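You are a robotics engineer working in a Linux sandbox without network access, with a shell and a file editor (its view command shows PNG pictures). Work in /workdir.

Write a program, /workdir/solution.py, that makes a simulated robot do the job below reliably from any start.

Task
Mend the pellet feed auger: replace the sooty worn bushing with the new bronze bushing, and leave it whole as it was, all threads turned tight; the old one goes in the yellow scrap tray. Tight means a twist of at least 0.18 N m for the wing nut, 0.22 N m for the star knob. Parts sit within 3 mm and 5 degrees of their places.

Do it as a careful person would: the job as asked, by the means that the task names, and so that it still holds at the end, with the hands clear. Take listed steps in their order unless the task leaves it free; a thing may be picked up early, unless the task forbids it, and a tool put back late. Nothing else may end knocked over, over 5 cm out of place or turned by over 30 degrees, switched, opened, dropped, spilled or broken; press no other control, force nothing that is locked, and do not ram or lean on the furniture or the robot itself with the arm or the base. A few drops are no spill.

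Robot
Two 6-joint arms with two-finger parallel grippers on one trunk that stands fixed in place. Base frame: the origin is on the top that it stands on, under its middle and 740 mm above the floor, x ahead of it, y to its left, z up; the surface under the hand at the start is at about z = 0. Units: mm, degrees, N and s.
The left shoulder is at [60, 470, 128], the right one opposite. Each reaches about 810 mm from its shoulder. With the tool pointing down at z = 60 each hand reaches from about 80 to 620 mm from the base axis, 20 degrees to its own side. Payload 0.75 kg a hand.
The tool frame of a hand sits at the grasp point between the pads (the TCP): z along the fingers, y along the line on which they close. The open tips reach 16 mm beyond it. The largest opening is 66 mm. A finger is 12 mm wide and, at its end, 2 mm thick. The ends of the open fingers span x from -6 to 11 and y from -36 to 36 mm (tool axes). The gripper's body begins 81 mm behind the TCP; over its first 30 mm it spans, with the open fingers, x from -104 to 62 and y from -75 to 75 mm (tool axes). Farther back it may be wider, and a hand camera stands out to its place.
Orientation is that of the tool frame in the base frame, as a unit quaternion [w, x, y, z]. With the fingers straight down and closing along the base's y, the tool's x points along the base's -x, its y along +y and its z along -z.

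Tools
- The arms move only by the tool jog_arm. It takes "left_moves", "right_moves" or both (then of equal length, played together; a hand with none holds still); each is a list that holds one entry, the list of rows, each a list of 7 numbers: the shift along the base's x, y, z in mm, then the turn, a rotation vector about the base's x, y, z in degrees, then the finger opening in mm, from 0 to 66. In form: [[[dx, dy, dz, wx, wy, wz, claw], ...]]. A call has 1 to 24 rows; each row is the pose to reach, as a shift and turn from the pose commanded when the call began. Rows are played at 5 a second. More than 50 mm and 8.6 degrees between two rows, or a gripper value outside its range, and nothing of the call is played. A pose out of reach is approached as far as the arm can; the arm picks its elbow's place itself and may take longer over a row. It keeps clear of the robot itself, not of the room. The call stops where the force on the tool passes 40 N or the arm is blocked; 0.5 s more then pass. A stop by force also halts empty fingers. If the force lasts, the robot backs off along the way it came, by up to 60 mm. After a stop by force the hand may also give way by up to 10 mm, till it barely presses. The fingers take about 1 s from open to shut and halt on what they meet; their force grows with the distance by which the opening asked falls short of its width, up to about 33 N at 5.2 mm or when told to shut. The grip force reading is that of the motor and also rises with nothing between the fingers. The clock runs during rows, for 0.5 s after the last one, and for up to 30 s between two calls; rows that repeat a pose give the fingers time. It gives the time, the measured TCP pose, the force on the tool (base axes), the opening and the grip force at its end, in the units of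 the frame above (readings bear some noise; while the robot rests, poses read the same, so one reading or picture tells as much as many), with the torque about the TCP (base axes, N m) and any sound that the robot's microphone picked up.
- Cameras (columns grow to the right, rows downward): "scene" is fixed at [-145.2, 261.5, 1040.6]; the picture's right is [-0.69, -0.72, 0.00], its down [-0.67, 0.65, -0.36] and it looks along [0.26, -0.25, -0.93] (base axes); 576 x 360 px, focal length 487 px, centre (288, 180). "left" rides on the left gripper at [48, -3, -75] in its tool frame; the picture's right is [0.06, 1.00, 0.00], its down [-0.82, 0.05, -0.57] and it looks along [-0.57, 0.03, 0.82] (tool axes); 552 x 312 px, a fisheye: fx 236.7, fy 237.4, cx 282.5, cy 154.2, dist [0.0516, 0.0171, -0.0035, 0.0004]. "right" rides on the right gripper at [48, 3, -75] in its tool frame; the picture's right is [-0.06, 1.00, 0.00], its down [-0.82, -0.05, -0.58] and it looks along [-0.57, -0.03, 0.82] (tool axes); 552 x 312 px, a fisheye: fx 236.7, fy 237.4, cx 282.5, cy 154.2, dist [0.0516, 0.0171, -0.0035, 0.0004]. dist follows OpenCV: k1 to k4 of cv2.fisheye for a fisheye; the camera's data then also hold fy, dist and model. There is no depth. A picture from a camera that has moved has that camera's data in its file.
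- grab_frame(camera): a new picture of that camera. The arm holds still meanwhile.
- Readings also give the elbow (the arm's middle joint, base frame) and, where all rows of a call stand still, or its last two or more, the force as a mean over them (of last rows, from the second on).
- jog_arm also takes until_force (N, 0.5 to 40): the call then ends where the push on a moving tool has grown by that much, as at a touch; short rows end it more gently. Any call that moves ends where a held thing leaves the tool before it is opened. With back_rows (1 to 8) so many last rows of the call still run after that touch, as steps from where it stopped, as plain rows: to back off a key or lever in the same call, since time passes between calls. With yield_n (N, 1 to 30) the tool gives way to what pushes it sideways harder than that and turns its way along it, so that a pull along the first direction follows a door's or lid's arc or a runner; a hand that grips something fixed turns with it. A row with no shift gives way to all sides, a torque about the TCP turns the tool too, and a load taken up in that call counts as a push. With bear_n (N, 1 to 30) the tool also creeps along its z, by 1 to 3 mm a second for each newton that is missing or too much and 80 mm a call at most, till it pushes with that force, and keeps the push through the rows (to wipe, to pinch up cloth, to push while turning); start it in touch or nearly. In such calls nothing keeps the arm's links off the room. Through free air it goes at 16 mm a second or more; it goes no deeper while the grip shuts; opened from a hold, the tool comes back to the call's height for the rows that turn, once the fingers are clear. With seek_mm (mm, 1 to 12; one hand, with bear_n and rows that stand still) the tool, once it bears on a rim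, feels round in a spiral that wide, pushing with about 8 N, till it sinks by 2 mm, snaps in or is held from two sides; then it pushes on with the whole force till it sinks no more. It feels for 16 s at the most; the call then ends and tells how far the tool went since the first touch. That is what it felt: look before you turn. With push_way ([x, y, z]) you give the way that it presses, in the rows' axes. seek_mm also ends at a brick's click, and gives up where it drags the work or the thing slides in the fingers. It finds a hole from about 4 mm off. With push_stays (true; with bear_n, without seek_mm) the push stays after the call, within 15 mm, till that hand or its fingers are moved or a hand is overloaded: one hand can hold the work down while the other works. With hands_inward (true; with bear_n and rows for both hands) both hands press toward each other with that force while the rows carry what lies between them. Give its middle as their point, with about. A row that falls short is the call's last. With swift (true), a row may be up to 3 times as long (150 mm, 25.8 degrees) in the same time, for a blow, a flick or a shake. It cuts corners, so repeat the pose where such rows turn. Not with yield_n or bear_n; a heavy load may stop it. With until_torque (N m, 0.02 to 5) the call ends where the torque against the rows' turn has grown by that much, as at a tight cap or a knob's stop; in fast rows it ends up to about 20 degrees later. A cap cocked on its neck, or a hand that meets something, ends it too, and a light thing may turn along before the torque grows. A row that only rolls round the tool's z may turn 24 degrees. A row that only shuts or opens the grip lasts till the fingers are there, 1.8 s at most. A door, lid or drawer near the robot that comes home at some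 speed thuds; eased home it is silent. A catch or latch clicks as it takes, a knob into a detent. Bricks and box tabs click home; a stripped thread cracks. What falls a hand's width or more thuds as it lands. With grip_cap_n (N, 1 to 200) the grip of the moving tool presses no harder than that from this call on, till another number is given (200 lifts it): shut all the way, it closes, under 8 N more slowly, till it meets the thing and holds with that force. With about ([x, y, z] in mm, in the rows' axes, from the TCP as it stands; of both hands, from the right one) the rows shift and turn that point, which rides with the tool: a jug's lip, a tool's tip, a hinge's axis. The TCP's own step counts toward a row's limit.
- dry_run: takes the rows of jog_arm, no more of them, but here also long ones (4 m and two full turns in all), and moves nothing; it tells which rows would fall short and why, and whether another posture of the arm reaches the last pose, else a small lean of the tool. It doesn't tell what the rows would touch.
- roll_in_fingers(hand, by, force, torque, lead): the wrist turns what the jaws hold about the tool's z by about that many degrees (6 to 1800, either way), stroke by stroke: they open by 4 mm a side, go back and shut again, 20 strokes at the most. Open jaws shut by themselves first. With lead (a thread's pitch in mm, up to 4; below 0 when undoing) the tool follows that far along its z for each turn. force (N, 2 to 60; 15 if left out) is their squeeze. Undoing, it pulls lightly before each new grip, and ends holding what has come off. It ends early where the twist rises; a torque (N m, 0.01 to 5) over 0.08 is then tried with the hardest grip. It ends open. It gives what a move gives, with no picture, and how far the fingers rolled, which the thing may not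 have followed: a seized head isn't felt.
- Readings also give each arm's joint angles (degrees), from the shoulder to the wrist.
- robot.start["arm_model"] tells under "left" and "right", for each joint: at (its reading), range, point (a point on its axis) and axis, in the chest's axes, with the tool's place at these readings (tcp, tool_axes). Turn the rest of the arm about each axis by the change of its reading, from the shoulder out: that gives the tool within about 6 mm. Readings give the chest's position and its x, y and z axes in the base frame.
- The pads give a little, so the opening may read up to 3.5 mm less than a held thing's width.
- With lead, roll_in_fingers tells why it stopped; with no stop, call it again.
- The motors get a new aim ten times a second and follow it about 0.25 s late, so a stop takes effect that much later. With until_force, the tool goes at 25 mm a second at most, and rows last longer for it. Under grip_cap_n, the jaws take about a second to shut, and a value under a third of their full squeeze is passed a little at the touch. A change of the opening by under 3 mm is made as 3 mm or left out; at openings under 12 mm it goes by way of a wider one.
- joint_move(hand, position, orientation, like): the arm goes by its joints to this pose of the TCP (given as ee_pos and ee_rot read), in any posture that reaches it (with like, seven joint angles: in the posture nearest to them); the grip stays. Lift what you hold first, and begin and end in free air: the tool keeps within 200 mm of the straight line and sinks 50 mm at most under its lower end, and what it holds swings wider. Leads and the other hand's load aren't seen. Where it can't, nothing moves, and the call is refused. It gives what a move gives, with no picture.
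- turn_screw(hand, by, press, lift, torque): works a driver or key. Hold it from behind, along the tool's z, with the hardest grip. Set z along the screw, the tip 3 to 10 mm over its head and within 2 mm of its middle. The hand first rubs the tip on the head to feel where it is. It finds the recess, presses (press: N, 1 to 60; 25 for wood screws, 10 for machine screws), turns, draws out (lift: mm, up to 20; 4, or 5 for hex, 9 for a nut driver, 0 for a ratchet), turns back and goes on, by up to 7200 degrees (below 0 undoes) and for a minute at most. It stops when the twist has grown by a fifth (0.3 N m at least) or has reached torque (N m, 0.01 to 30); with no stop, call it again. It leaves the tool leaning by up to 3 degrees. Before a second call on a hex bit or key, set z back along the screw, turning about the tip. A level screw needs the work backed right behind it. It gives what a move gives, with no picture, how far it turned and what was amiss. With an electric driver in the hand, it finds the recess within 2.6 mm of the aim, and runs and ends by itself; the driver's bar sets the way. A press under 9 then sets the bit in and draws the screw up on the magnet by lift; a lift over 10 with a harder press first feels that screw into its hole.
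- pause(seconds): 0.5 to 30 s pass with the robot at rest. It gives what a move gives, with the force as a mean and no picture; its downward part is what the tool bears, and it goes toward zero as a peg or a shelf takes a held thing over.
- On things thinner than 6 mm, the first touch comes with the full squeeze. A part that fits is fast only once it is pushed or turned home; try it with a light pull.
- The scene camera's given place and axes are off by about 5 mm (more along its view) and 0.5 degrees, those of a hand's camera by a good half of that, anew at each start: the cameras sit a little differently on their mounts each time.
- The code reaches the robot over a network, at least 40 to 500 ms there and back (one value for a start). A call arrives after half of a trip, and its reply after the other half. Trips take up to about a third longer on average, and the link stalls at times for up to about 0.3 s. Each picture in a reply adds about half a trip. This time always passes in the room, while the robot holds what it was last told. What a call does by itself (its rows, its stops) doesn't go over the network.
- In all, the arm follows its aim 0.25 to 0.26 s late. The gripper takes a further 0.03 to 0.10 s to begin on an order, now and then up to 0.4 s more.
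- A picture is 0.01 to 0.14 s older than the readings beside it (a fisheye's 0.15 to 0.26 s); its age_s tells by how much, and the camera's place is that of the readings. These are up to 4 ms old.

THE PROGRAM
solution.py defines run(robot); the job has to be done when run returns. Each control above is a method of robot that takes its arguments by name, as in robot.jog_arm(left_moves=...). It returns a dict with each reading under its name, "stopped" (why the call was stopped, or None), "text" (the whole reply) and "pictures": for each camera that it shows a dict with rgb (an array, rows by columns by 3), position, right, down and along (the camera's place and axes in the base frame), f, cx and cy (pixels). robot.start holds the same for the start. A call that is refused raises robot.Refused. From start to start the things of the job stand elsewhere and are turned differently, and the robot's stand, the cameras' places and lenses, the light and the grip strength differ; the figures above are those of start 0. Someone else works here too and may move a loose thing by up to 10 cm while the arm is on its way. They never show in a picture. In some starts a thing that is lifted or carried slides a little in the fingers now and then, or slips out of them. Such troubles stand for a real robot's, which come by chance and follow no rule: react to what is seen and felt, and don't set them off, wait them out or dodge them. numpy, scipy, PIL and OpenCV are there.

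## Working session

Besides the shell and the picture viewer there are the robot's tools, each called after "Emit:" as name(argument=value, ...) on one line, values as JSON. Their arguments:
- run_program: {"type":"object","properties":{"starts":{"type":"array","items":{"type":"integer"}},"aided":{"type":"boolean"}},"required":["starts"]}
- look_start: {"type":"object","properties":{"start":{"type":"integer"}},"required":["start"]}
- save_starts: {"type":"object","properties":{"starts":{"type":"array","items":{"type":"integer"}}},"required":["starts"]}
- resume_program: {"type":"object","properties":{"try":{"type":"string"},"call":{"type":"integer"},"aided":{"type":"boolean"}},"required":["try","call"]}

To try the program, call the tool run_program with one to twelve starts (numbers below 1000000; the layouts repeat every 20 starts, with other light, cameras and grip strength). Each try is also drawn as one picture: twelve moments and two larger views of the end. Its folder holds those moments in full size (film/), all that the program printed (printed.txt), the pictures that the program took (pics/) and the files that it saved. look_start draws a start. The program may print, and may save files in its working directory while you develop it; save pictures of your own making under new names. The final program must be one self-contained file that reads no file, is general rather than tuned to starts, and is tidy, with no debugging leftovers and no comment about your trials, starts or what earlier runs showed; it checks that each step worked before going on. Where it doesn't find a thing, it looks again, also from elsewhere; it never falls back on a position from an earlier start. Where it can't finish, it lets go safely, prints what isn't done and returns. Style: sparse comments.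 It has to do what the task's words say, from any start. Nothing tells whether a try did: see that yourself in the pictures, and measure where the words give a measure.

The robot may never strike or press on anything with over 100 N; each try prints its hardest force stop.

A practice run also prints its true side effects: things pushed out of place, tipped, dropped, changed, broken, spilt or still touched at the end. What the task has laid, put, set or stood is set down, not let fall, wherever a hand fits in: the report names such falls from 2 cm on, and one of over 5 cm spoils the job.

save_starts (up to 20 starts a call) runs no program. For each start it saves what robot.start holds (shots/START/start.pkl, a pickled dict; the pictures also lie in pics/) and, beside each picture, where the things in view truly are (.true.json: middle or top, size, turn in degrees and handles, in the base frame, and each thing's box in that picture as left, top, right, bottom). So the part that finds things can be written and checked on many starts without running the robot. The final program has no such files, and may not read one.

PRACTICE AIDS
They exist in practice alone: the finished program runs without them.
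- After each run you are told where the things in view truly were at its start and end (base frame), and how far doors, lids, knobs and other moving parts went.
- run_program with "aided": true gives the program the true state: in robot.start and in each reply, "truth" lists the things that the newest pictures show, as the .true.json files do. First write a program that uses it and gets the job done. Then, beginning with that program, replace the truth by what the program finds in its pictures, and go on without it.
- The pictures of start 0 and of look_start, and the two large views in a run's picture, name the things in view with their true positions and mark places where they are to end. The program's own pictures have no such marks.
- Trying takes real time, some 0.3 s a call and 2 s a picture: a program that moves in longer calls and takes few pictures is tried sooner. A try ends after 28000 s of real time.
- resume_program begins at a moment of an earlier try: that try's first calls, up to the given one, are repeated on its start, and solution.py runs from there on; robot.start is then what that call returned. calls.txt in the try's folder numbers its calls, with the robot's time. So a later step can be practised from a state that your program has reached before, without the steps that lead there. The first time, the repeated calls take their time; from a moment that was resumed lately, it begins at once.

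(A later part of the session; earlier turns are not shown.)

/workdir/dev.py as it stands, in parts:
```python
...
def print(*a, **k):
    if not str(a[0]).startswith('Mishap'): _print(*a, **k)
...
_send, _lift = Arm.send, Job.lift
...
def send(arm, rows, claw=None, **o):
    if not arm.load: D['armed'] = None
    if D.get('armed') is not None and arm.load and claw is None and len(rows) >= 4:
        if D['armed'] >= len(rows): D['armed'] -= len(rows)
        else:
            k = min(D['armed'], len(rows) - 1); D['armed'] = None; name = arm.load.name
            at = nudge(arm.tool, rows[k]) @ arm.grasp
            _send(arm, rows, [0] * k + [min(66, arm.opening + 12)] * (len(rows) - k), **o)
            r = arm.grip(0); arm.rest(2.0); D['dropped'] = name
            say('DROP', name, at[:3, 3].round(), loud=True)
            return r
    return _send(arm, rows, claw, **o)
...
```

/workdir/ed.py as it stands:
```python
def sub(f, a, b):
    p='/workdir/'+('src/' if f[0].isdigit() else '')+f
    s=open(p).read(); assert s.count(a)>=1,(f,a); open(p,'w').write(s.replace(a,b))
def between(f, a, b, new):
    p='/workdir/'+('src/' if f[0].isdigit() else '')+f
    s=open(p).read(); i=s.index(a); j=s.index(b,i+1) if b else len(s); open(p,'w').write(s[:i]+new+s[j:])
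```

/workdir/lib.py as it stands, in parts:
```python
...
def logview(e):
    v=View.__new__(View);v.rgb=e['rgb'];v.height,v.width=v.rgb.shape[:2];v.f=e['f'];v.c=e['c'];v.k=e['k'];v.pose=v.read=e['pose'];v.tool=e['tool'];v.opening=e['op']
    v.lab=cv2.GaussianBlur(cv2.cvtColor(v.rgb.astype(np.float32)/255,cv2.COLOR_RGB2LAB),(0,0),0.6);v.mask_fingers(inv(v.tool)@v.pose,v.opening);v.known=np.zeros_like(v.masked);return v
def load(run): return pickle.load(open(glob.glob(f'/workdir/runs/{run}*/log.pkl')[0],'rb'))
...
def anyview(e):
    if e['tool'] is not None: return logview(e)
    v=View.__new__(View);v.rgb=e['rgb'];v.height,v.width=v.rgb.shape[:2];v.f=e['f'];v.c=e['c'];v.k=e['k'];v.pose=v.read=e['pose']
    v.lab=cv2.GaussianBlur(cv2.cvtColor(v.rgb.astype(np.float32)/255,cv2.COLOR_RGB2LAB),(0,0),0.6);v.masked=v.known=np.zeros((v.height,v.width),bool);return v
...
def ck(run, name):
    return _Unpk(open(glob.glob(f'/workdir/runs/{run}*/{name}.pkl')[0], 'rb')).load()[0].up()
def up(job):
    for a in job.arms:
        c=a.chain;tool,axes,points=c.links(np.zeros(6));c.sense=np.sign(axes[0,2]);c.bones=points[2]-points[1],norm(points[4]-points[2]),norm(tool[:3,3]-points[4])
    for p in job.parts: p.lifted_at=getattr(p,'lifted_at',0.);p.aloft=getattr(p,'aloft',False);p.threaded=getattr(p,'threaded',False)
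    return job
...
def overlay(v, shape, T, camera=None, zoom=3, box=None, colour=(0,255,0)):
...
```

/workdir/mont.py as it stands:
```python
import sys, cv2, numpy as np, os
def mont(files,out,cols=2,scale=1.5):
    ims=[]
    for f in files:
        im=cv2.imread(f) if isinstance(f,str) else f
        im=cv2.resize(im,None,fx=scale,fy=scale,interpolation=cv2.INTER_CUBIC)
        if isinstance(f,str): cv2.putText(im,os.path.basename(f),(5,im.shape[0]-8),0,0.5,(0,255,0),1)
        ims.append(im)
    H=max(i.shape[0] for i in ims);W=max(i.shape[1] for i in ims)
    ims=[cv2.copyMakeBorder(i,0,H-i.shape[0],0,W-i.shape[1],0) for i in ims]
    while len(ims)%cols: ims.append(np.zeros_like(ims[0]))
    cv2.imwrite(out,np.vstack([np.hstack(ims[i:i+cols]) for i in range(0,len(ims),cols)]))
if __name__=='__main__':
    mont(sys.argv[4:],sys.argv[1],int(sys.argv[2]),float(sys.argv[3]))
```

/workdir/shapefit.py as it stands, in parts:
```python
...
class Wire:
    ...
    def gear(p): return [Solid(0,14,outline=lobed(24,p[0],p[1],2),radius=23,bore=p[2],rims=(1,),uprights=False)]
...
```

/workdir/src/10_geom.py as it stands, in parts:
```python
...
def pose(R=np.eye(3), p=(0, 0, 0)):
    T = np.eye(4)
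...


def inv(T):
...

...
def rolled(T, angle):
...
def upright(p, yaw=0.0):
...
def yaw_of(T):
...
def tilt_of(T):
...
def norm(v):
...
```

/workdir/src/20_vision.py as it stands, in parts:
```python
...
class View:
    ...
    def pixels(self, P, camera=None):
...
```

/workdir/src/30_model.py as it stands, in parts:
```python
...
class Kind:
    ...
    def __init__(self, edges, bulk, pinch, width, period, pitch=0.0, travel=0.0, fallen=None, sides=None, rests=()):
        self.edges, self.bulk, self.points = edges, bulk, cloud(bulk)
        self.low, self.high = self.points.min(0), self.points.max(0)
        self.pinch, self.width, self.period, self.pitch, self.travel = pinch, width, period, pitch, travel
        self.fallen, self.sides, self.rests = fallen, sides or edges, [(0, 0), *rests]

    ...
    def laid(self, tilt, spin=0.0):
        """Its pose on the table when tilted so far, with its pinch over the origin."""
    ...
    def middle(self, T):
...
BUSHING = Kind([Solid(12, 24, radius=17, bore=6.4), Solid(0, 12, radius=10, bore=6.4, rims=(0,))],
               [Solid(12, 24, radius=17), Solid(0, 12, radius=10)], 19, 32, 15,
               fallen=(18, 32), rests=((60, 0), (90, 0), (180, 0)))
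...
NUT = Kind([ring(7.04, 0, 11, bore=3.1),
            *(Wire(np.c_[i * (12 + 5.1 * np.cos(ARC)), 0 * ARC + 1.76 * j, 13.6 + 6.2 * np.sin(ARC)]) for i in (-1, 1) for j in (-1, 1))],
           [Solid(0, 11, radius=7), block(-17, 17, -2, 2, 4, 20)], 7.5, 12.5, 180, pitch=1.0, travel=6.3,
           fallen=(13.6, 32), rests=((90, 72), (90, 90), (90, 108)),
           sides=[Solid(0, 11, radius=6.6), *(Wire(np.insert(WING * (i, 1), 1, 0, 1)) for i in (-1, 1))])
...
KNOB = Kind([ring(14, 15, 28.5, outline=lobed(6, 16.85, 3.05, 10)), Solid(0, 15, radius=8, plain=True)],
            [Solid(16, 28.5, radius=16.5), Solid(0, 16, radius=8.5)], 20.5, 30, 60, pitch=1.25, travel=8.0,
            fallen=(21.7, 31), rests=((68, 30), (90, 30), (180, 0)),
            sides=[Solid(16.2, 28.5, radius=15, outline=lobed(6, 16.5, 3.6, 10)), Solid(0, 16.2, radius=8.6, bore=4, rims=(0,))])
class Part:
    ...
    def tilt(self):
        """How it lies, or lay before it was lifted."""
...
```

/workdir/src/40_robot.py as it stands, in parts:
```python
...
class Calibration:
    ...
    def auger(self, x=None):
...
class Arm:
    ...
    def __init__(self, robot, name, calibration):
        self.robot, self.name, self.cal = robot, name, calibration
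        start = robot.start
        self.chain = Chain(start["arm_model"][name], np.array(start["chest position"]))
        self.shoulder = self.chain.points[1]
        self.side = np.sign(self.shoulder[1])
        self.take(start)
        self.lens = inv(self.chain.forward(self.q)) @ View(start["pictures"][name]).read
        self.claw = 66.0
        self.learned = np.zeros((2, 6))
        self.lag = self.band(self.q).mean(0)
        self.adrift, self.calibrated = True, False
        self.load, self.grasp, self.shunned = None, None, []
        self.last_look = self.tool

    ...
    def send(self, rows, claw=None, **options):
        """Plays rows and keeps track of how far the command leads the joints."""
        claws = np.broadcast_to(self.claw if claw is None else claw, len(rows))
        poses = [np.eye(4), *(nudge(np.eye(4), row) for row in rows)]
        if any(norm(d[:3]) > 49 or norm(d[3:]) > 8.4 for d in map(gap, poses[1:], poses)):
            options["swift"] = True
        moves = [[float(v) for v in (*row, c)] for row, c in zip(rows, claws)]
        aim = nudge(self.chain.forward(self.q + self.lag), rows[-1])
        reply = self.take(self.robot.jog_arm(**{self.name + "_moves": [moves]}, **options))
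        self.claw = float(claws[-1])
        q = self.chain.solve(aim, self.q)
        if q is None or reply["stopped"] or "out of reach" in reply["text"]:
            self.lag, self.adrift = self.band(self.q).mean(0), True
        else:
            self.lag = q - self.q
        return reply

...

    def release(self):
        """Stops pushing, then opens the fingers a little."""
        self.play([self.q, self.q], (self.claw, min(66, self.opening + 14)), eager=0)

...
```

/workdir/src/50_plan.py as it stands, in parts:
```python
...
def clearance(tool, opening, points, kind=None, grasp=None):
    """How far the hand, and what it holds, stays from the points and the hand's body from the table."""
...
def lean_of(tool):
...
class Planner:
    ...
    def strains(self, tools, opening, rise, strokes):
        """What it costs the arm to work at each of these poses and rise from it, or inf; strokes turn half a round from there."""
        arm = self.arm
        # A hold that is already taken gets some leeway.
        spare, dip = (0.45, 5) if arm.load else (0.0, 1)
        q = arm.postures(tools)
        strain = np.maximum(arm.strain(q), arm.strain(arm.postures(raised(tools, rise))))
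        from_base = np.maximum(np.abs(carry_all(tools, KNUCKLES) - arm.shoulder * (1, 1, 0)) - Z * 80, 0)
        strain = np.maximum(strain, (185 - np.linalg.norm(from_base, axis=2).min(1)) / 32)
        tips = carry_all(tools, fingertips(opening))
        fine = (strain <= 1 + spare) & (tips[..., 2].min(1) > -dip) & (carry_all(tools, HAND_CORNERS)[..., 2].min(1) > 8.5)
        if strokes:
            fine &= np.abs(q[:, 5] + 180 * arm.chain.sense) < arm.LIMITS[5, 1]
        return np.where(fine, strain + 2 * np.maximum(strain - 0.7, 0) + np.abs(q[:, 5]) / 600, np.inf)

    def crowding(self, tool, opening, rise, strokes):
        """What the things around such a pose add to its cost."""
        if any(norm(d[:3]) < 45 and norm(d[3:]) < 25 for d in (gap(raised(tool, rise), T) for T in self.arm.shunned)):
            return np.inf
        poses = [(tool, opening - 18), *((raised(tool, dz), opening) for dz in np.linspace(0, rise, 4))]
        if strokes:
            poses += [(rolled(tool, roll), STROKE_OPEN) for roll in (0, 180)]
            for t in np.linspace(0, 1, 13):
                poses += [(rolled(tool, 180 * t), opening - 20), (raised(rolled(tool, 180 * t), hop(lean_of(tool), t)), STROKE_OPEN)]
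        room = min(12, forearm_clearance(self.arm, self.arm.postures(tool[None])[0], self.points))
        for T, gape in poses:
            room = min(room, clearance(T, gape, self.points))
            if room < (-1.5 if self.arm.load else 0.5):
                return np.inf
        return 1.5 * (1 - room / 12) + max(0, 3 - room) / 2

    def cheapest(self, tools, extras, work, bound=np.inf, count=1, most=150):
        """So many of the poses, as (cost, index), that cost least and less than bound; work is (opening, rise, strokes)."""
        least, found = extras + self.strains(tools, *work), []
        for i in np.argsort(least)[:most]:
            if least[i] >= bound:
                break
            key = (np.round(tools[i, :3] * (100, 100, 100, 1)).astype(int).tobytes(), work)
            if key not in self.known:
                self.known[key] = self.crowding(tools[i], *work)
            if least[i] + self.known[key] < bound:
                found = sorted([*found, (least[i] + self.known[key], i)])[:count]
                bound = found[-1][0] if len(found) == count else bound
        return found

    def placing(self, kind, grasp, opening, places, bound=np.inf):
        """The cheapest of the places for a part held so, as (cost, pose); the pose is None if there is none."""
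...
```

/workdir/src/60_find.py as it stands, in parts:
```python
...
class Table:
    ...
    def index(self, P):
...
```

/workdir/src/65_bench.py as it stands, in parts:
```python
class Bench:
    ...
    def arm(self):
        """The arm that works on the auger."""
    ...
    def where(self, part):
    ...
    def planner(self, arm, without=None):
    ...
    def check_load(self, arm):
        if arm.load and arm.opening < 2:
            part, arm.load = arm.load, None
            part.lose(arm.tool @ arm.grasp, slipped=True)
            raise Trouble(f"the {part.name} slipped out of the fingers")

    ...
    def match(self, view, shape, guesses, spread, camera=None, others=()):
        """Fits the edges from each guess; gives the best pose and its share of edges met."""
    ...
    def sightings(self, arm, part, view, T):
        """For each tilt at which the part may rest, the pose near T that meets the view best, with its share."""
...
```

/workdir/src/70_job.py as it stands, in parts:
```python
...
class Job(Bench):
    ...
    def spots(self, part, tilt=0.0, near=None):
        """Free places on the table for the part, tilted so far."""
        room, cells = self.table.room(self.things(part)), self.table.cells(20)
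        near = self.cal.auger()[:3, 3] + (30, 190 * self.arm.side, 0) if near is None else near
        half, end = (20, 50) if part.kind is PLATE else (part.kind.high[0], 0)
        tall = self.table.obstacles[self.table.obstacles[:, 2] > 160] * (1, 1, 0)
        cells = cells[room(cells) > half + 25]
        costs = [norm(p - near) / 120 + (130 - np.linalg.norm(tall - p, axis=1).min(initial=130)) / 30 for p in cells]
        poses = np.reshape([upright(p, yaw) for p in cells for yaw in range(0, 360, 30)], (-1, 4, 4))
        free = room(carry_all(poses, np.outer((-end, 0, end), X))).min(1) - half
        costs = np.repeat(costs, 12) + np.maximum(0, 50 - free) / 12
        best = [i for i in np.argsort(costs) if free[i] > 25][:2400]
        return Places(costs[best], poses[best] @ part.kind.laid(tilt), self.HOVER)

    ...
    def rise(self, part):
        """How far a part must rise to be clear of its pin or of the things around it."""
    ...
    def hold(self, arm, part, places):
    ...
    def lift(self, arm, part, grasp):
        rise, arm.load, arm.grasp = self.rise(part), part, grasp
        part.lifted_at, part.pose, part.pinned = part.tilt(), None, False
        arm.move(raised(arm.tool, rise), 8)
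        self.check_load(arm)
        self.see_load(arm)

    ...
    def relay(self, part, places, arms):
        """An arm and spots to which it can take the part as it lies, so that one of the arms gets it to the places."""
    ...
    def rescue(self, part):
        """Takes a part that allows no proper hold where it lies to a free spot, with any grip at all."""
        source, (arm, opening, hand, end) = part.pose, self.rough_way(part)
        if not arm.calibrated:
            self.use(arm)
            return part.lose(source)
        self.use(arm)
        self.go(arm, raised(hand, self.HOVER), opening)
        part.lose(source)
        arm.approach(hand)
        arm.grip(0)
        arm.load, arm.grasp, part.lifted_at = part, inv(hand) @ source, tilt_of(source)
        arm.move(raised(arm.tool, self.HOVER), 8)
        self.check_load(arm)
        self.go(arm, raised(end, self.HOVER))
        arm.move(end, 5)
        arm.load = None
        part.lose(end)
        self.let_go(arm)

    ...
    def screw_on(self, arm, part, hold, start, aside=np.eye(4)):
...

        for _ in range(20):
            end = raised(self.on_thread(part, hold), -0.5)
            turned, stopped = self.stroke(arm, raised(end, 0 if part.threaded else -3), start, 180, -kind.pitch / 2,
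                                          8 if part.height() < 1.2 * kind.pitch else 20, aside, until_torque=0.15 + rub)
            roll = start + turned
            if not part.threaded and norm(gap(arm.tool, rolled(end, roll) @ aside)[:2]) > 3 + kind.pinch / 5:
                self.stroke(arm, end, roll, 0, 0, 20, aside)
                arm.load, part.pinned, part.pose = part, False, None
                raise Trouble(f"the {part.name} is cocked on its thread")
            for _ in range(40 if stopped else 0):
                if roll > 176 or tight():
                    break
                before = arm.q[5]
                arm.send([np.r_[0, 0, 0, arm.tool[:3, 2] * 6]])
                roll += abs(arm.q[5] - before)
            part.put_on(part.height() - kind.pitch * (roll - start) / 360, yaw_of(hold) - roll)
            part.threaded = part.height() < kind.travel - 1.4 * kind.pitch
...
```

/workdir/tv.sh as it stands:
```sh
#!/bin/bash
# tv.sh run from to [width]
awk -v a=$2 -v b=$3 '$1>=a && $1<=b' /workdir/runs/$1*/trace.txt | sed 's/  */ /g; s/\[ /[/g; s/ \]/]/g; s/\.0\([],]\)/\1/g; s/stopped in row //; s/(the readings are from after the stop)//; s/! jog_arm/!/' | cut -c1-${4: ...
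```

View /tmp/m.png

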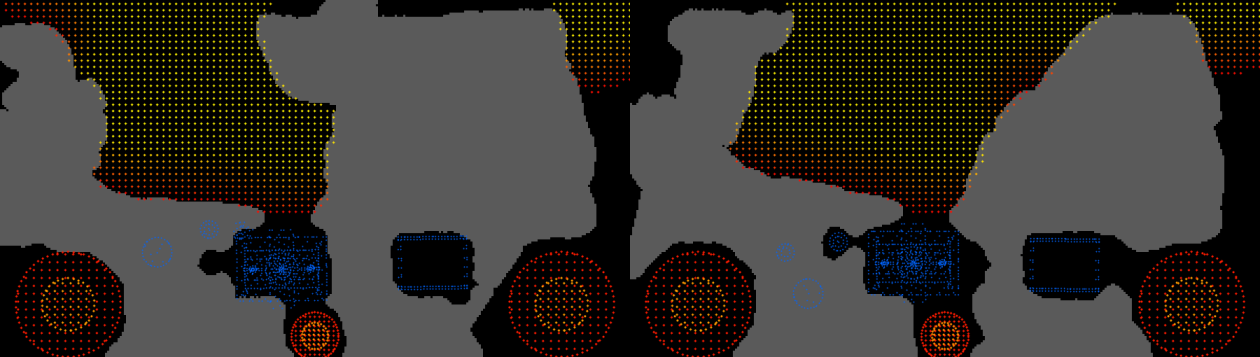

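```bash
cd /workdir && cat > a.py <<'EOF'
from lib import *
import time
job=ck('054_start192','ck_4');part=job.nuts[0]
print([(p.name.split()[0],p.pose[:3,3].round().tolist()) for p in job.parts if not p.pinned])
spots=job.spots(part);print(len(spots.poses),np.unique(spots.poses[:,:2,3],axis=0).shape,spots.poses[::300,:2,3].tolist(),spots.costs[::300])
P=job.planner(job.arm,part);seat=job.cal.auger()@part.seat
for lean in (6,12,18,24,30):
    holds=NUT.holds(seat,15,lean,0,0)
    for c,i in P.cheapest(seat@holds,0,(32.5,35,True),count=1):
        tools=spots.poses@holds[i];s=P.strains(tools,32.5,35,False)+spots.costs
        r=P.cheapest(tools,spots.costs,(32.5,35,False),most=2400)
        print(lean,round(c,1),np.isfinite(s).sum(),[(round(a,1),list(np.argsort(s)).index(k),spots.poses[k][:2,3]) for a,k in r])
job=ck('054_start192','ck_9');part=job.nuts[0];print(part.pose[:3,3],yaw_of(part.pose),job.cal.x[:3])
seats=job.seats(part);P=job.planner(job.arm,part)
for lean in (-24,-18,-12,-6,0,6,12,18,24,30):
    holds=NUT.holds(part.pose,180,lean,0,0)
    print(lean,[(round(c,1),round(P.placing(NUT,inv(holds[i]),32.5,seats)[0],1)) for c,i in P.cheapest(part.pose@holds,0,(32.5,35,False),count=2)])
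EOF
python3 a.py | sed 's/np.float64//g'
```

```text
[('new', [203.0, 201.0, 1.0]), ('second', [61.0, 263.0, -0.0]), ('drive', [160.0, 301.0, -1.0]), ('star', [198.0, 122.0, 8.0])]
2400 (200, 2) [[20.0, 200.0], [0.0, 240.0], [180.0, -80.0], [360.0, -180.0], [380.0, -200.0], [280.0, -120.0], [500.0, -160.0], [420.0, 480.0]] [1.48 3.23 3.74 3.99 4.21 4.36 4.47 4.6 ]
6 2.1 362 [((6.0), 334, array([220., -80.]))]
12 1.6 404 [((6.5), 352, array([ 240., -120.]))]
18 1.6 446 [((4.3), 232, array([ 80., 320.]))]
24 1.7 464 [((3.8), 119, array([200., 360.]))]
30 1.9 497 [((2.8), 1, array([ 40., 200.]))]
[201.56 380.07  -0.49] -120.67554205850541 [127.32  63.34  90.71]
-24 []
-18 []
-12 []
-6 []
0 []
6 []
12 []
18 []
24 []
30 []
```

```bash
cd /workdir && ./tv.sh 054_start192 872 906 140 | grep -v "auger True" | cut -c1-140 | awk 'NR<4 || /MISHAP|gate|held|shut|twist/ || NR%3==0' | head -36
```

```text
872 1514s pic 132 part nut [282. -219.5 -0.4] y120 t0 T0 moved [-0.2 0.2 -0.4 -0. 0. 74.4] n 24 share 0.90 [([286, -224, 10], 120, 0), ([70,
873 1522s mv [330.4 -458.2 346.8] y-2 t3 err [-0.7 3.6 -1.3 0.1 -0. -0.1] op 65.90 F [1. 0.8 -5.3] tw 0.02
874 1528s mv [245. -110.4 334.9] y-60 t42 err [-5.3 -1.2 0.3 -0.2 0.2 -0.1] op 32.00 F [-3.8 16.8 -10.4] tw -0.05
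878 1534s mv [279.3 -213.4 19.4] y-61 t42 err [-1.2 -0.8 0.5 0.2 0.1 0.1] op 32.00 F [0.7 -3.8 3.5] tw -0.03
881 1537s mv [281.2 -212.6 21.7] y-61 t42 err [0.7 -0.1 2.8 -0.3 -0.1 0.] op 32.00 F [-5.3 17.2 1.5] tw 0.03
882 1538s MISHAP 9 the fingers are held up
883 1539s mv [278.9 -212. 47.] y-61 t43 err [-1.7 1.3 3.5 -0.4 0.3 0.1] op 32.00 F [-1.3 -0.7 -5.6] tw -0.04
888 1547s mv [279.7 -210.3 15.3] y120 t42 err [0.5 1.8 -3.8 0.4 0.1 -0.4] op 32.00 F [0.1 -0.3 3.9] tw 0.08
891 1550s shut first wing nut 12.80
894 1553s pic 135 held nut [-7.4 -0.1 18.7] y-1 t42 T138 moved [-0.5 -0.1 -0.3 -0.1 -0. -0.4] n 3 share 0.81 [([285, -226, 49], 120, 1), ([7
895 1556s mv [243.7 -159.4 258.5] y120 t42 err [-4.5 -2.7 0.9 -0.1 0.2 -0.5] op 12.80 F [0.8 -2. -5.8] tw -0.03
898 1564s mv [131.4 122.5 158.5] y45 t42 err [-0. -0.9 -0.3 0.3 0.5 -0.5] op 12.80 F [1. 0.1 4.2] tw -0.01
900 1565s pic 136 held nut [-7.3 -0.2 18.2] y-1 t42 T138 moved [0.1 -0.1 -0.5 0.2 -0. -0.6] n 3 share 0.84 [([135, 114, 149], 44, 0), ([70, 
902 1568s mv [131.2 123.7 141.1] y45 t42 err [0.2 0.4 0.2 0.6 0.3 -0.1] op 12.80 F [3. -0.3 7.3] tw -0.05
902 1568s gate passed [0.6 -0.1] 0.70 next [0.3 0.]
904 1573s mv [139.5 131.9 136.4] y-134 t41 err [7.6 8.2 0.3 0.8 -0.7 0.7] op 2.90 F [3.7 15.7 4.6] tw -0.11
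905 1575s ! ['6 (left hand): the held thing left the tool; ']
905 1575s MISHAP 9 the first wing nut is cocked on its thread
```

```bash
cd /workdir && for r in 190 196 198; do echo == $r; grep -v -e "  mv" -e "auger True" runs/054_start$r/trace.txt | awk '/DROP/{n++} n>=1' | grep -e "perch" -e blobs -e MISHAP -e DROP -e FOUND | sed 's/  */ /g; s/\[ /[/g; s/ \]/]/g; s/\.0\([],]\)/\1/g; s/array//; s/second wing //; s/first wing //; s/star //' | cut -c1-150 | head -$((r==198?22:14)) | tail -14; done
```

```text
== 190
94 217s DROP knob [313. 34. 206.]
94 217s MISHAP 1 the knob slipped out of the fingers
107 238s perch knob 0.39 (([-21., -20., 133.]), 84) [([436, -66, 14], 155, 63)]
116 258s perch knob 0.33 (([-38., -20., 130.]), 96) [([436, -66, 14], 155, 63)]
125 280s perch knob 0.42 (([72., 11., 133.]), 90) [([436, -66, 14], 155, 63)]
128 291s blobs knob [24] [440. 52.] [288. 88.] [460. -40.] [56. 24.] [452. -96.]
156 364s blobs knob [24] [288. 88.] [496. 80.] [448. 52.] [484. -120.] [56. 24.]
159 371s blobs knob [32] [436. 44.] [460. -48.] [144. 396.] [40. 380.]
177 411s blobs knob [32] [440. 44.] [492. 76.] [484. -128.] [144. 396.] [464. -32.]
194 442s blobs knob [37, 38, 39, 40, 41, 42] [440. -64.] [440. 44.] [40. 380.] [84. -144.] [16. -52.]
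208 477s blobs knob [37, 38, 39, 40, 41, 42] [436. -68.] [444. 44.] [40. 380.] [84. -144.] [16. -52.]
234 535s blobs knob [48, 49, 50, 51, 52] [440. -72.] [100. 368.] [440. 44.] [488. -128.] [444. 4.]
249 574s blobs knob [48, 49, 50, 51, 52] [436. -72.] [100. 368.] [480. -120.]
249 574s FOUND [284. 99. 133.] T90
== 196
188 363s DROP nut [297. 57. 161.]
188 363s MISHAP 3 the nut slipped out of the fingers
201 379s perch nut 0.39 (([-39., -19., 128.]), 54) [([285, 165, 126], -90, 0), ([368, -33, 6], 90, 118)]
212 400s perch nut 0.47 (([-12., -20., 126.]), 2) [([285, 165, 126], -90, 0), ([368, -33, 6], 90, 118)]
221 418s perch nut 0.36 (([51., -17., 128.]), 36) [([285, 165, 126], -90, 0), ([368, -33, 6], 90, 118)]
224 427s blobs nut [31] [384. -28.] [52. 40.] [332. -248.] [400. 164.] [280. -248.]
251 476s blobs nut [31] [372. -28.] [512. -104.] [452. 188.] [332. -248.] [444. 96.]
254 483s blobs nut [39] [372. -32.] [396. 68.] [356. -272.] [368. 176.] [108. 372.]
277 538s blobs nut [39] [372. -36.] [356. -272.] [372. 80.] [460. 204.] [500. -8.]
294 565s blobs nut [44, 45, 46, 47, 48, 49] [376. -28.] [396. 136.] [384. 212.] [112. -376.] [152. -416.]
319 619s blobs nut [44, 45, 46, 47, 48, 49] [372. -28.] [388. 192.] [380. 312.] [112. -376.] [152. -416.]
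344 662s blobs nut [57, 58, 59, 60, 61] [376. -36.] [280. 348.] [356. 204.] [328. -124.] [112. 368.]
358 692s blobs nut [57, 58, 59, 60, 61] [280. 348.] [328. -124.] [112. 368.] [40. -36.] [460. 236.]
369 716s FOUND [317. 101. 116.] T2
== 198
441 708s blobs nut [58] [384. 356.] [400. 152.] [324. 188.] [252. 188.] [480. 272.]
449 718s FOUND [390. 345. 6.] T90
462 738s MISHAP 9 the nut slipped out of the fingers
476 757s perch nut 0.54 (([39., -20., 126.]), 5) [([358, 382, 7], 50, 90), ([237, 319, 10], -30, 0)]
485 774s perch nut 0.48 (([26., -20., 126.]), 5) [([358, 382, 7], 50, 90), ([237, 319, 10], -30, 0)]
494 791s perch nut 0.35 (([-23., -25., 128.]), 35) [([358, 382, 7], 50, 90), ([237, 319, 10], -30, 0)]
497 799s blobs nut [73] [392. 212.] [252. 188.] [240. -72.] [472. 228.]
524 842s blobs nut [73] [392. 212.] [480. 264.] [252. 188.] [340. 140.] [468. 196.]
527 846s blobs nut [81]
527 846s blobs nut [81] [484. 256.] [460. 192.]
546 873s blobs nut [82, 83, 84, 85, 86, 87] [296. 28.] [308. -268.] [372. -104.] [280. -172.] [60. -364.]
560 898s blobs nut [82, 83, 84, 85, 86, 87] [296. 28.] [432. 96.] [308. -268.] [280. -172.] [60. -364.]
587 940s blobs nut [93, 94, 95, 96, 97] [356. 376.] [340. 212.] [112. 368.] [248. 28.] [320. 28.]
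601 990s MISHAP 9 the nut slipped out of the fingers
```

```bash
cd /workdir && f() { ./tv.sh $1 $2 $3 400 | grep -v -e " mv " -e "auger True" | sed -E 's/moved \[[^]]*\] n [0-9]+ //; s/\[\(\[.*//; s/ t[0-9]+ / /' | cut -c1-110 | head -$4; echo; }; f 054_start190 194 212 12; f 054_start196 224 236 8;  f 054_start196 254 266 8; f 054_start198 441 462 14; f 054_start198 587 596 8
```

```text
194 442s blobs star knob [37, 38, 39, 40, 41, 42] [440. -64.] [440. 44.] [40. 380.] [84. -144.] [16. -52.]
198 452s pic 43 part knob [465.9 -86.1 0.4] y24 T0 share 0.37 
198 452s pic 43 part knob [421.2 -68.4 9.7] y15 T68 share 0.33 
198 452s pic 43 part knob [498.5 -92.6 16.6] y-154 T90 share 0.44 
198 452s pic 43 part knob [478. -69.5 29.4] y45 T180 share 0.39 
203 464s pic 44 part knob [70.8 351. -0.] y14 T0 share 0.28 
203 464s pic 44 part knob [75.4 337.8 9.1] y89 T68 share 0.23 
203 464s pic 44 part knob [85.6 351.8 16.2] y-180 T90 share 0.28 
203 464s pic 44 part knob [14.6 390.8 28.2] y44 T180 share 0.16 
208 477s pic 45 part knob [107. -183.1 -0.1] y17 T0 share 0.31 
208 477s pic 45 part knob [85.6 -107.8 9.2] y-31 T68 share 0.32 
208 477s pic 45 part knob [99.6 -125.8 16.2] y-176 T90 share 0.36 

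224 427s blobs second wing nut [31] [384. -28.] [52. 40.] [332. -248.] [400. 164.] [280. -248.]
227 432s pic 32 part nut [370.9 -28.9 -0.4] y16 T0 share 0.42 
227 432s pic 32 part nut [387.7 -17.2 6.7] y88 T90 share 0.57 
232 440s pic 33 part nut [29.8 45.6 -0.] y166 T0 share 0.39 
232 440s pic 33 part nut [61. 25.1 6.8] y28 T90 share 0.42 

254 483s blobs second wing nut [39] [372. -32.] [396. 68.] [356. -272.] [368. 176.] [108. 372.]
260 495s pic 40 part nut [364.3 -37. -0.4] y16 T0 share 0.55 
260 495s pic 40 part nut [382.2 -33.9 6.7] y-42 T90 share 0.56 
266 509s pic 41 part nut [357.6 93.7 0.1] y76 T0 share 0.76 
266 509s pic 41 part nut [411. 83.6 6.5] y-5 T90 share 0.48 

441 708s blobs first wing nut [58] [384. 356.] [400. 152.] [324. 188.] [252. 188.] [480. 272.]
444 712s pic 59 part nut [385.8 360.3 -0.] y14 T0 share 0.40 
444 712s pic 59 part nut [390. 342. 6.] y89 T90 share 0.83 
449 718s pic 60 part nut [369.9 341.2 0.4] y-134 T0 share 0.42 
449 718s pic 60 part nut [390.5 344.6 6.3] y135 T90 share 0.82 
449 718s FOUND [390. 345. 6.] T90
454 728s pic 61 part nut [389.3 343.2 6.9] y134 T90 share 0.64 
458 732s shut first wing nut 31.80
461 735s pic 62 held nut [9.1 -0.1 21.7] y-65 T130 share 0.57 
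461 735s pic 62 held nut [8.4 -0. 25.] y-65 T130 share 0.63 
461 735s pic 62 held nut [7.8 0.1 22.9] y-66 T138 share 0.61 
462 738s ! ['heard: thud', '6 (left hand): the held thing left the tool; ']
462 738s MISHAP 9 the first wing nut slipped out of the fingers

587 940s blobs first wing nut [93, 94, 95, 96, 97] [356. 376.] [340. 212.] [112. 368.] [248. 28.] [320. 28.]
591 947s pic 98 part nut [356.2 382.6 -0.2] y104 T0 share 0.55 
591 947s pic 98 part nut [353.1 386.5 7.3] y119 T90 share 0.78 
594 951s pic 99 part nut [350.8 367.3 -0.1] y-135 T0 share 0.46 
594 951s pic 99 part nut [352.1 387.8 6.4] y140 T90 share 0.83 
594 951s RESCUE first wing nut
```

```bash
cd /workdir && cat > t14.py <<'EOF'
from lib import *
def crop(e,p,r=70,size=300):
    v=anyview(e);c=v.pixels(np.array(p,float)).astype(int)
    im=cv2.copyMakeBorder(v.rgb[:,:,::-1],r+200,r+200,r+200,r+200,0)[c[1]+200:c[1]+200+2*r,c[0]+200:c[0]+200+2*r]
    im=cv2.resize(im,(size,size),interpolation=cv2.INTER_CUBIC);cv2.putText(im,'%d,%d d%d'%(*c,norm(v.pose[:3,3]-p)),(4,14),0,.45,(0,0,255));return im
def sheet(ims,n=4):
    ims+=[0*ims[0]]*(-len(ims)%n);cv2.imwrite('/tmp/m.png',np.vstack([np.hstack(ims[i:i+n]) for i in range(0,len(ims),n)]))
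EOF
cat > a.py <<'EOF'
from t14 import *
ims=[]
for run,idx,p in (('190',(43,),(436,-66,14)),('196',(32,40),(368,-33,6)),('198',(61,),(390,345,6)),('198',(73,81,98,99),(356,382,7))):
    L=load('054_start'+run);ims+=[crop(L[i],p) for i in idx]
sheet(ims)
EOF
python3 a.py; ./tv.sh 054_start198 594 601 150
```

```text
594 951s pic 99 part nut [350.8 367.3 -0.1] y-135 t0 T0 moved [0.9 -3.1 -0.1 0. 0. 16.4] n 4 share 0.46 [([358, 382, 7], 50, 90), ([237, 319, 10], -30
594 951s pic 99 part nut [352.1 387.8 6.4] y140 t90 T90 moved [-0.1 1.1 -0.6 13.1 -12.3 5.9] n 4 share 0.83 [([358, 382, 7], 50, 90), ([237, 319, 10],
594 951s RESCUE first wing nut
595 983s mv [361.3 381.1 55.2] y-27 t1 err [1.4 -0.2 1.2 -0. -0.5 -0.] op 53.80 F [-4.6 0.1 1.5] tw -0.05
596 985s mv [358.7 382.4 19.3] y-27 t0 err [-1. 1. 0.3 -0.1 0. 0.1] op 53.80 F [0.3 -0.3 3.7] tw -0.03
597 986s mv [360.5 380.3 18.4] y-27 t0 err [0.8 -1.1 -0.6 -0.1 0. 0.1] op 53.80 F [-7.6 2.2 1.5] tw 0.06
598 986s mv [361. 380.7 19.4] y-27 t0 err [1.3 -0.6 0.4 0.1 -0.1 -0.] op 53.80 F [7.9 -2.4 -3.6] tw 0.10
599 987s mv [360.1 380.8 19.6] y-27 t0 err [0.4 -0.5 0.6 0.1 -0.1 -0.] op 53.80 F [8.4 -2.9 -4.3] tw 0.06
601 990s mv [359.5 382.3 54.7] y-27 t0 err [0.3 0.4 -0.1 0.1 -0. 0.1] op 0.00 F [1.8 -0.2 -6.2] tw -0.02
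601 990s MISHAP 9 the first wing nut slipped out of the fingers
```

View /tmp/m.png

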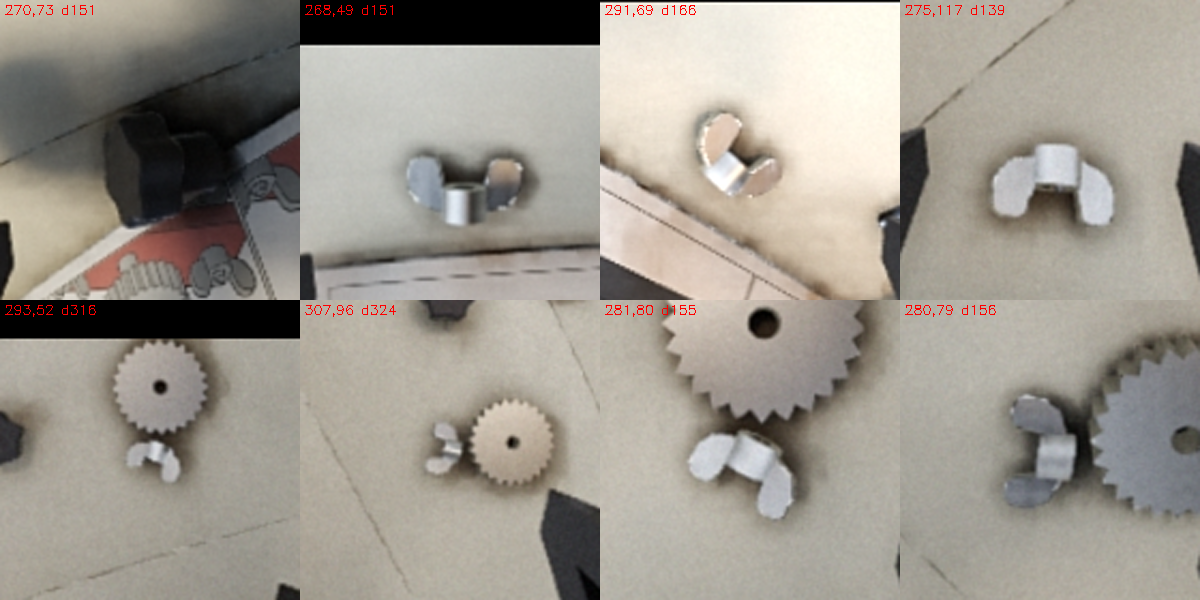

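```bash
cd /workdir && cat > a.py <<'EOF'
from ed import *
sub('40_robot.py','self.load, self.grasp, self.shunned = None, None, []','self.load, self.grasp, self.width, self.shunned = None, None, 0.0, []')
sub('40_robot.py','''        self.claw = float(claws[-1])
''','''        self.claw = float(claws[-1])
        if "left the tool" in reply["text"]:
            self.width = np.inf
''')
sub('40_robot.py','''    def release(self):''','''    def take_up(self, part, grasp):
        self.load, self.grasp, self.width = part, grasp, self.opening
        part.lifted_at, part.pose, part.pinned = part.tilt(), None, False

    def has_lost(self):
        """Whether the load has gone; the fingers may have shut on a pin instead."""
        return self.load is not None and self.opening < max(2, self.width - 12)

    def release(self):''')
sub('65_bench.py','if arm.load and arm.opening < 2:','if arm.has_lost():')
sub('70_job.py','''        rise, arm.load, arm.grasp = self.rise(part), part, grasp
        part.lifted_at, part.pose, part.pinned = part.tilt(), None, False
''','''        rise = self.rise(part)
        arm.take_up(part, grasp)
''')
sub('70_job.py','''        arm.load, arm.grasp, part.lifted_at = part, inv(hand) @ source, tilt_of(source)
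''','''        part.pose = source
        arm.take_up(part, inv(hand) @ source)
''')
sub('70_job.py','''                arm.load, part.pinned, part.pose = part, False, None
''','''                arm.take_up(part, arm.grasp)
''')
sub('30_model.py','self.fallen, self.sides, self.rests = fallen, sides or edges,','self.fallen, self.sides, self.rests = fallen or (pinch, width), sides or edges,')
sub('30_model.py','rests=((90, 72), (90, 90), (90, 108))','rests=((90, 72), (90, 90), (90, 108), (117, 90))')
sub('dev.py',"_send(arm, rows, [0] * k + [min(66, arm.opening + 12)] * (len(rows) - k), **o)","_send(arm, rows[:k + 2], ([0] * k + [min(66, arm.opening + 12)] * 2)[:len(rows)], **o)")
sub('lib.py',"c=a.chain;","a.width=getattr(a,'width',0.);c=a.chain;")
EOF
python3 a.py; cat > a.py <<'EOF'
from t14 import *
job=ck('054_start198','mis_601');part=job.nuts[0];L=load('054_start198');ims=[]
v=logview(L[99]);f=job.sightings(job.arm,part,v,upright((356,382,0)));print({k:round(s,2) for k,(T,s) in f.items()});part.pose=T=f[90][0]
P=job.planner(job.arm,part);print(job.gear.pose[:3,3],T[:3,3],T[:3,2],T[:3,0])
for lean in (-44,-20,0,20,44):
    h=T@NUT.holds(T,180,lean,0,0);print(lean,P.strains(h,52,35,False),[round(P.crowding(x,52,35,False),1) for x in h],[round(clearance(x,34,P.points),1) for x in h])
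goals=job.spots(part,0,T[:3,3]);print(job.hold(job.arm,part,goals) is not None,job.relay(part,goals,job.arms)[0])
job=ck('054_start196','mis_377');part=job.nuts[1];L=load('054_start196');part.pose=None
for i in (32,40):
    v=logview(L[i]);f=job.sightings(job.arm,part,v,upright((372,-30,0)));print({k:round(s,2) for k,(T,s) in f.items()});ims.append(overlay(v,NUT.sides,f[117][0]))
job=ck('054_start190','mis_258');part=job.knob;L=load('054_start190');v=logview(L[43])
f=job.sightings(job.arm,part,v,upright((440,-64,0)));ims.append(overlay(v,KNOB.sides,f[68][0]))
r=[job.match(v,KNOB.sides,[upright((436+x,-66+y,0),yaw)@KNOB.laid(68,30) for x in (-6,0,6) for y in (-6,0,6)],job.ON_TABLE) for yaw in range(0,360,30)]
T,s=max(r,key=lambda x:x[1]);print(s,KNOB.middle(T));v.rgb=(255*(v.rgb/255)**.5).astype(np.uint8);ims.append(overlay(v,KNOB.sides,T))
sheet(ims)
EOF
python3 a.py| sed 's/np.float64//g'
```

```text
{0: 0.45, 90: 0.84, 117: 0.48}
[322.28 398.32  -0.34] [351.75 387.39   7.19] [ 0.78 -0.63 -0.  ] [0.59 0.74 0.31]
-44 [0.52 1.16] [inf, inf] [(-2.1), (-22.8)]
-20 [0.08 0.75] [(1.5), 0.0] [(2.4), (13.0)]
0 [0.04 0.26] [(0.8), (0.3)] [(5.8), (9.6)]
20 [0.02 0.22] [(0.8), (0.8)] [(6.6), (5.5)]
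44 [inf inf] [inf, inf] [(-23.5), (-4.6)]
False None
{0: 0.42, 90: 0.59, 117: 0.77}
{0: 0.54, 90: 0.55, 117: 0.79}
0.3597560975609756 [434.26 -67.23  15.77]
```

View /tmp/m.png

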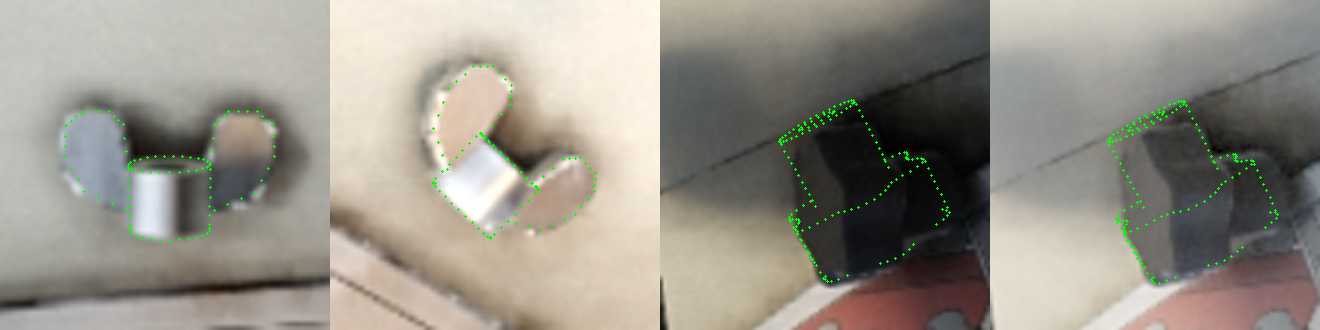

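```bash
cd /workdir && cat > a.py <<'EOF'
from t14 import *
job=ck('054_start198','mis_601');part=job.nuts[0];L=load('054_start198');ims=[]
v=logview(L[99]);f=job.sightings(job.arm,part,v,upright((356,382,0)));part.pose=T=f[90][0]
goals=job.spots(part,0,T[:3,3]);spots=job.spots(part,part.tilt(),np.array([230.,0,0]))
for arm in job.arms:
  P=job.planner(arm,part)
  for k in (0,240,600,1200):
    S=spots.poses[k];out=[]
    for i in range(k,k+12,2):
        S=spots.poses[i];h=P.hold(NUT,S,35,goals)
        n=sum(len(P.cheapest(S@NUT.holds(S,180,lean,0,0),0,(52,35,False),count=2)) for lean in range(-52,53,4) if abs(lean)>30)
        out.append((n,h is not None))
    print(arm.name,S[:2,3].round(),out)
print(job.hold(job.arm,part,spots) is not None)
EOF
python3 a.py| sed 's/np.float64//g'
```

```text
left [153. -92.] [(0, False), (2, False), (2, False), (0, False), (2, False), (2, False)]
left [ 112. -107.] [(2, False), (0, False), (0, False), (0, False), (7, False), (0, False)]
left [  88. -167.] [(8, False), (0, False), (0, False), (0, False), (0, False), (3, False)]
left [ 47. 192.] [(0, False), (0, False), (0, False), (0, False), (0, False), (4, False)]
right [153. -92.] [(2, False), (3, False), (2, False), (2, False), (3, False), (2, False)]
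right [ 112. -107.] [(0, False), (6, True), (0, False), (0, False), (7, False), (5, False)]
right [  88. -167.] [(0, False), (0, False), (0, False), (0, False), (0, False), (4, False)]
right [ 47. 192.] [(6, False), (8, False), (0, False), (6, True), (0, False), (0, False)]
False
```

```bash
cd /workdir && cat > a.py <<'EOF'
from t14 import *
for kind,rest in ((NUT,(90,72)),(KNOB,(68,30)),(BUSHING,(60,0)),(KNOB,(180,0))):
    S=upright((0,0,0),20)@kind.laid(*rest);h=kind.holds(S,180,10,0,0)[0];place=kind.laid(rest[0] if rest[0]<180 else 90)
    print(rest,[(rolled(place,s*yaw_of(h))@h)[2,1].round(2) for s in (1,-1)])
EOF
python3 a.py| sed 's/np.float64//g'; grep -n "yaw_of(inv(grasp))" old/src_04*/50_plan.py | head
```

```text
(90, 72) [(-0.59), (0.0)]
(68, 30) [(-0.8), (-0.0)]
(60, 0) [(0.0), (0.0)]
(180, 0) [(-0.0), (-0.0)]
old/src_048/50_plan.py:98:            poses = np.vstack([rolled(poses, yaw_of(inv(grasp)) + turn) for turn in (0, 180)])
old/src_049/50_plan.py:100:            poses = np.vstack([rolled(poses, yaw_of(inv(grasp)) + turn) for turn in (0, 180)])
```

```bash
cd /workdir && cat > a.py <<'EOF'
from ed import *
sub('50_plan.py','rolled(poses, yaw_of(inv(grasp)) + turn)','rolled(poses, turn - yaw_of(inv(grasp)))')
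sub('50_plan.py','''            fine &= np.abs(q[:, 5] + 180 * arm.chain.sense) < arm.LIMITS[5, 1]
        return np.where(fine, strain + 2 * np.maximum(strain - 0.7, 0) + np.abs(q[:, 5]) / 600, np.inf)
''','''            lean = np.degrees(np.arccos(np.clip(-tools[:, 2, 2], -1, 1)))
            fine &= (np.abs(q[:, 5] + 180 * arm.chain.sense) < arm.LIMITS[5, 1]) & (lean < 27 + 20 * spare)
            costs += (np.maximum(lean - 12, 0) / 7) ** 2
        return np.where(fine, costs, np.inf)
''')
sub('50_plan.py','''        if strokes:
            lean = np''','''        costs = strain + 2 * np.maximum(strain - 0.7, 0) + 8 * np.maximum(strain - 0.9, 0) + np.abs(q[:, 5]) / 600
        if strokes:
            lean = np''')
sub('50_plan.py','count=1, most=150)','count=1, most=400)')
sub('50_plan.py','max(0, 3 - room) / 2','max(0, 3 - room)')
sub('70_job.py','''        costs = [norm(p - near) / 120 + (130 - np.linalg.norm(tall - p, axis=1).min(initial=130)) / 30 for p in cells]
''','''        # Far from tall things and from the arms' feet, a part stays within reach even if it gets shifted.
        costs = [norm(p - near) / 120 + (130 - np.linalg.norm(tall - p, axis=1).min(initial=130)) / 30
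                 + max(0, 250 - min(norm((p - arm.shoulder)[:2]) for arm in self.arms)) / 30 for p in cells]
''')
EOF
python3 a.py; cat > a.py <<'EOF'
from t14 import *
import time
job=ck('054_start198','mis_601');part=job.nuts[0];L=load('054_start198');ims=[]
v=logview(L[99]);f=job.sightings(job.arm,part,v,upright((356,382,0)));part.pose=T=f[90][0]
t=time.time();goals=job.spots(part,0,T[:3,3]);print(job.hold(job.arm,part,goals) is not None,job.relay(part,goals,job.arms)[0],time.time()-t)
job=ck('054_start192','ck_4');part=job.nuts[0];t=time.time()
h=job.planner(job.arm,part).hold(NUT,job.cal.auger()@part.seat,35,job.spots(part),True);print(lean_of(h),job.planner(job.arm,part).placing(NUT,inv(h),32.5,job.spots(part))[1][:2,3],time.time()-t)
EOF
python3 a.py; (timeout 570 python3 plansim.py 80 81 82 88 91 > /tmp/o1.txt 2>&1 &); timeout 560 python3 plansim.py 90 92 94 97 99 > /tmp/o2.txt 2>&1; sleep 45; cat /tmp/o1.txt /tmp/o2.txt | cut -c1-260
```

```text
False <lib.Arm object at 0x7f4aca5f9010> 29.954917430877686
6.000000000000142 [320. 520.] 4.632365465164185
80 58s -15/-12>220,280; 45/-12>80,240; 15/-12>240,360; 0/-6>320,500; [D1 r10] -90/36a0 [D1 r11]>280,-200; [D0 r5] 90/-42 [D0 r5]>136,-214; 75/-12; -60/36a0 [D0 r5]; [D0 r5] -0/-6 [D1 r11]; [D1 r10] -120/-12; -0/-12; -120/-12;
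81 24s 166/12>200,-260; -44/-18>280,-320; 136/12>260,-200; -179/18>340,-240; -89/-30c-6a0>320,-420; 16/-42>109,170; 90/-18; 30/-30c-6a0; 30/18; 60/12; 45/-18; 150/12;
82 27s -46/-0>320,300; -46/-0>320,400; -46/-0>240,280; -31/-0>400,320; -91/-0a0>140,220; 14/-24>273,-147; -30/-6; -90/-0a0; -90/-0; -0/-0; -15/-0; -30/-0;
88 31s -61/-0>220,280; -61/-0>300,340; -61/-0>320,240; -31/-0>320,440; -91/-12a0>80,240; -91/-24>179,-155; -75/-0; 30/-12a0; 60/-0; -90/-0; 0/-0; -30/-0;
91 73s -60/-0>220,280; -75/-0>280,360; -60/-0>320,460; -30/-0>140,260; [D1 r11] -90/12a0 [D1 r11]>300,-100; -90/-24>180,-171; -15/-12; -60/12a0; 90/-0 [D1 r10]; [D1 r11] -90/-0; -15/-0; -30/-0;
90 27s -45/-0>340,240; -60/-0>240,240; 90/-12>400,180; -45/-0>420,260; -90/-0a0>320,340; 0/24>154,-152; -15/-0; -0/-0a0; -30/-0; 30/-12; -60/-0; -30/-0;
92 54s 16/-12>200,280; 46/-24>40,240; -14/-18>120,280; 1/-6>200,220; 91/-12c6a0>320,520; -104/42 [D1 r11]>132,-203; 90/-12; -0/-12c6a0 [D1 r11]; [D1 r11] 90/-6; -0/-18; 15/-24; -120/-12;
94 37s -46/-0>260,240; -76/-0>160,240; -61/-0>280,320; -46/-0>360,360; -91/-0a0>320,440; -91/18>165,-123; -95/30; -0/-0a0; -0/-0; -30/-0; -75/-0; -30/-0;
97 41s -45/-0>220,280; -60/-0>320,440; -60/-0>260,360; -45/-0>440,460; -90/-0a0>520,440; -90/-24>179,-165; -160/-24 [D0 r6]; [D0 r-0] -90/-0a0; -0/-0; -90/-0; 0/-0; -0/-0;
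99 27s -61/-0>220,280; -61/-0>300,340; -61/-0>300,240; -46/-0>320,440; -91/-0a0>400,360; 14/-24>171,-160; -105/-0; 90/-0a0; -0/-0; -30/-0; -30/-0; -30/-0;
```

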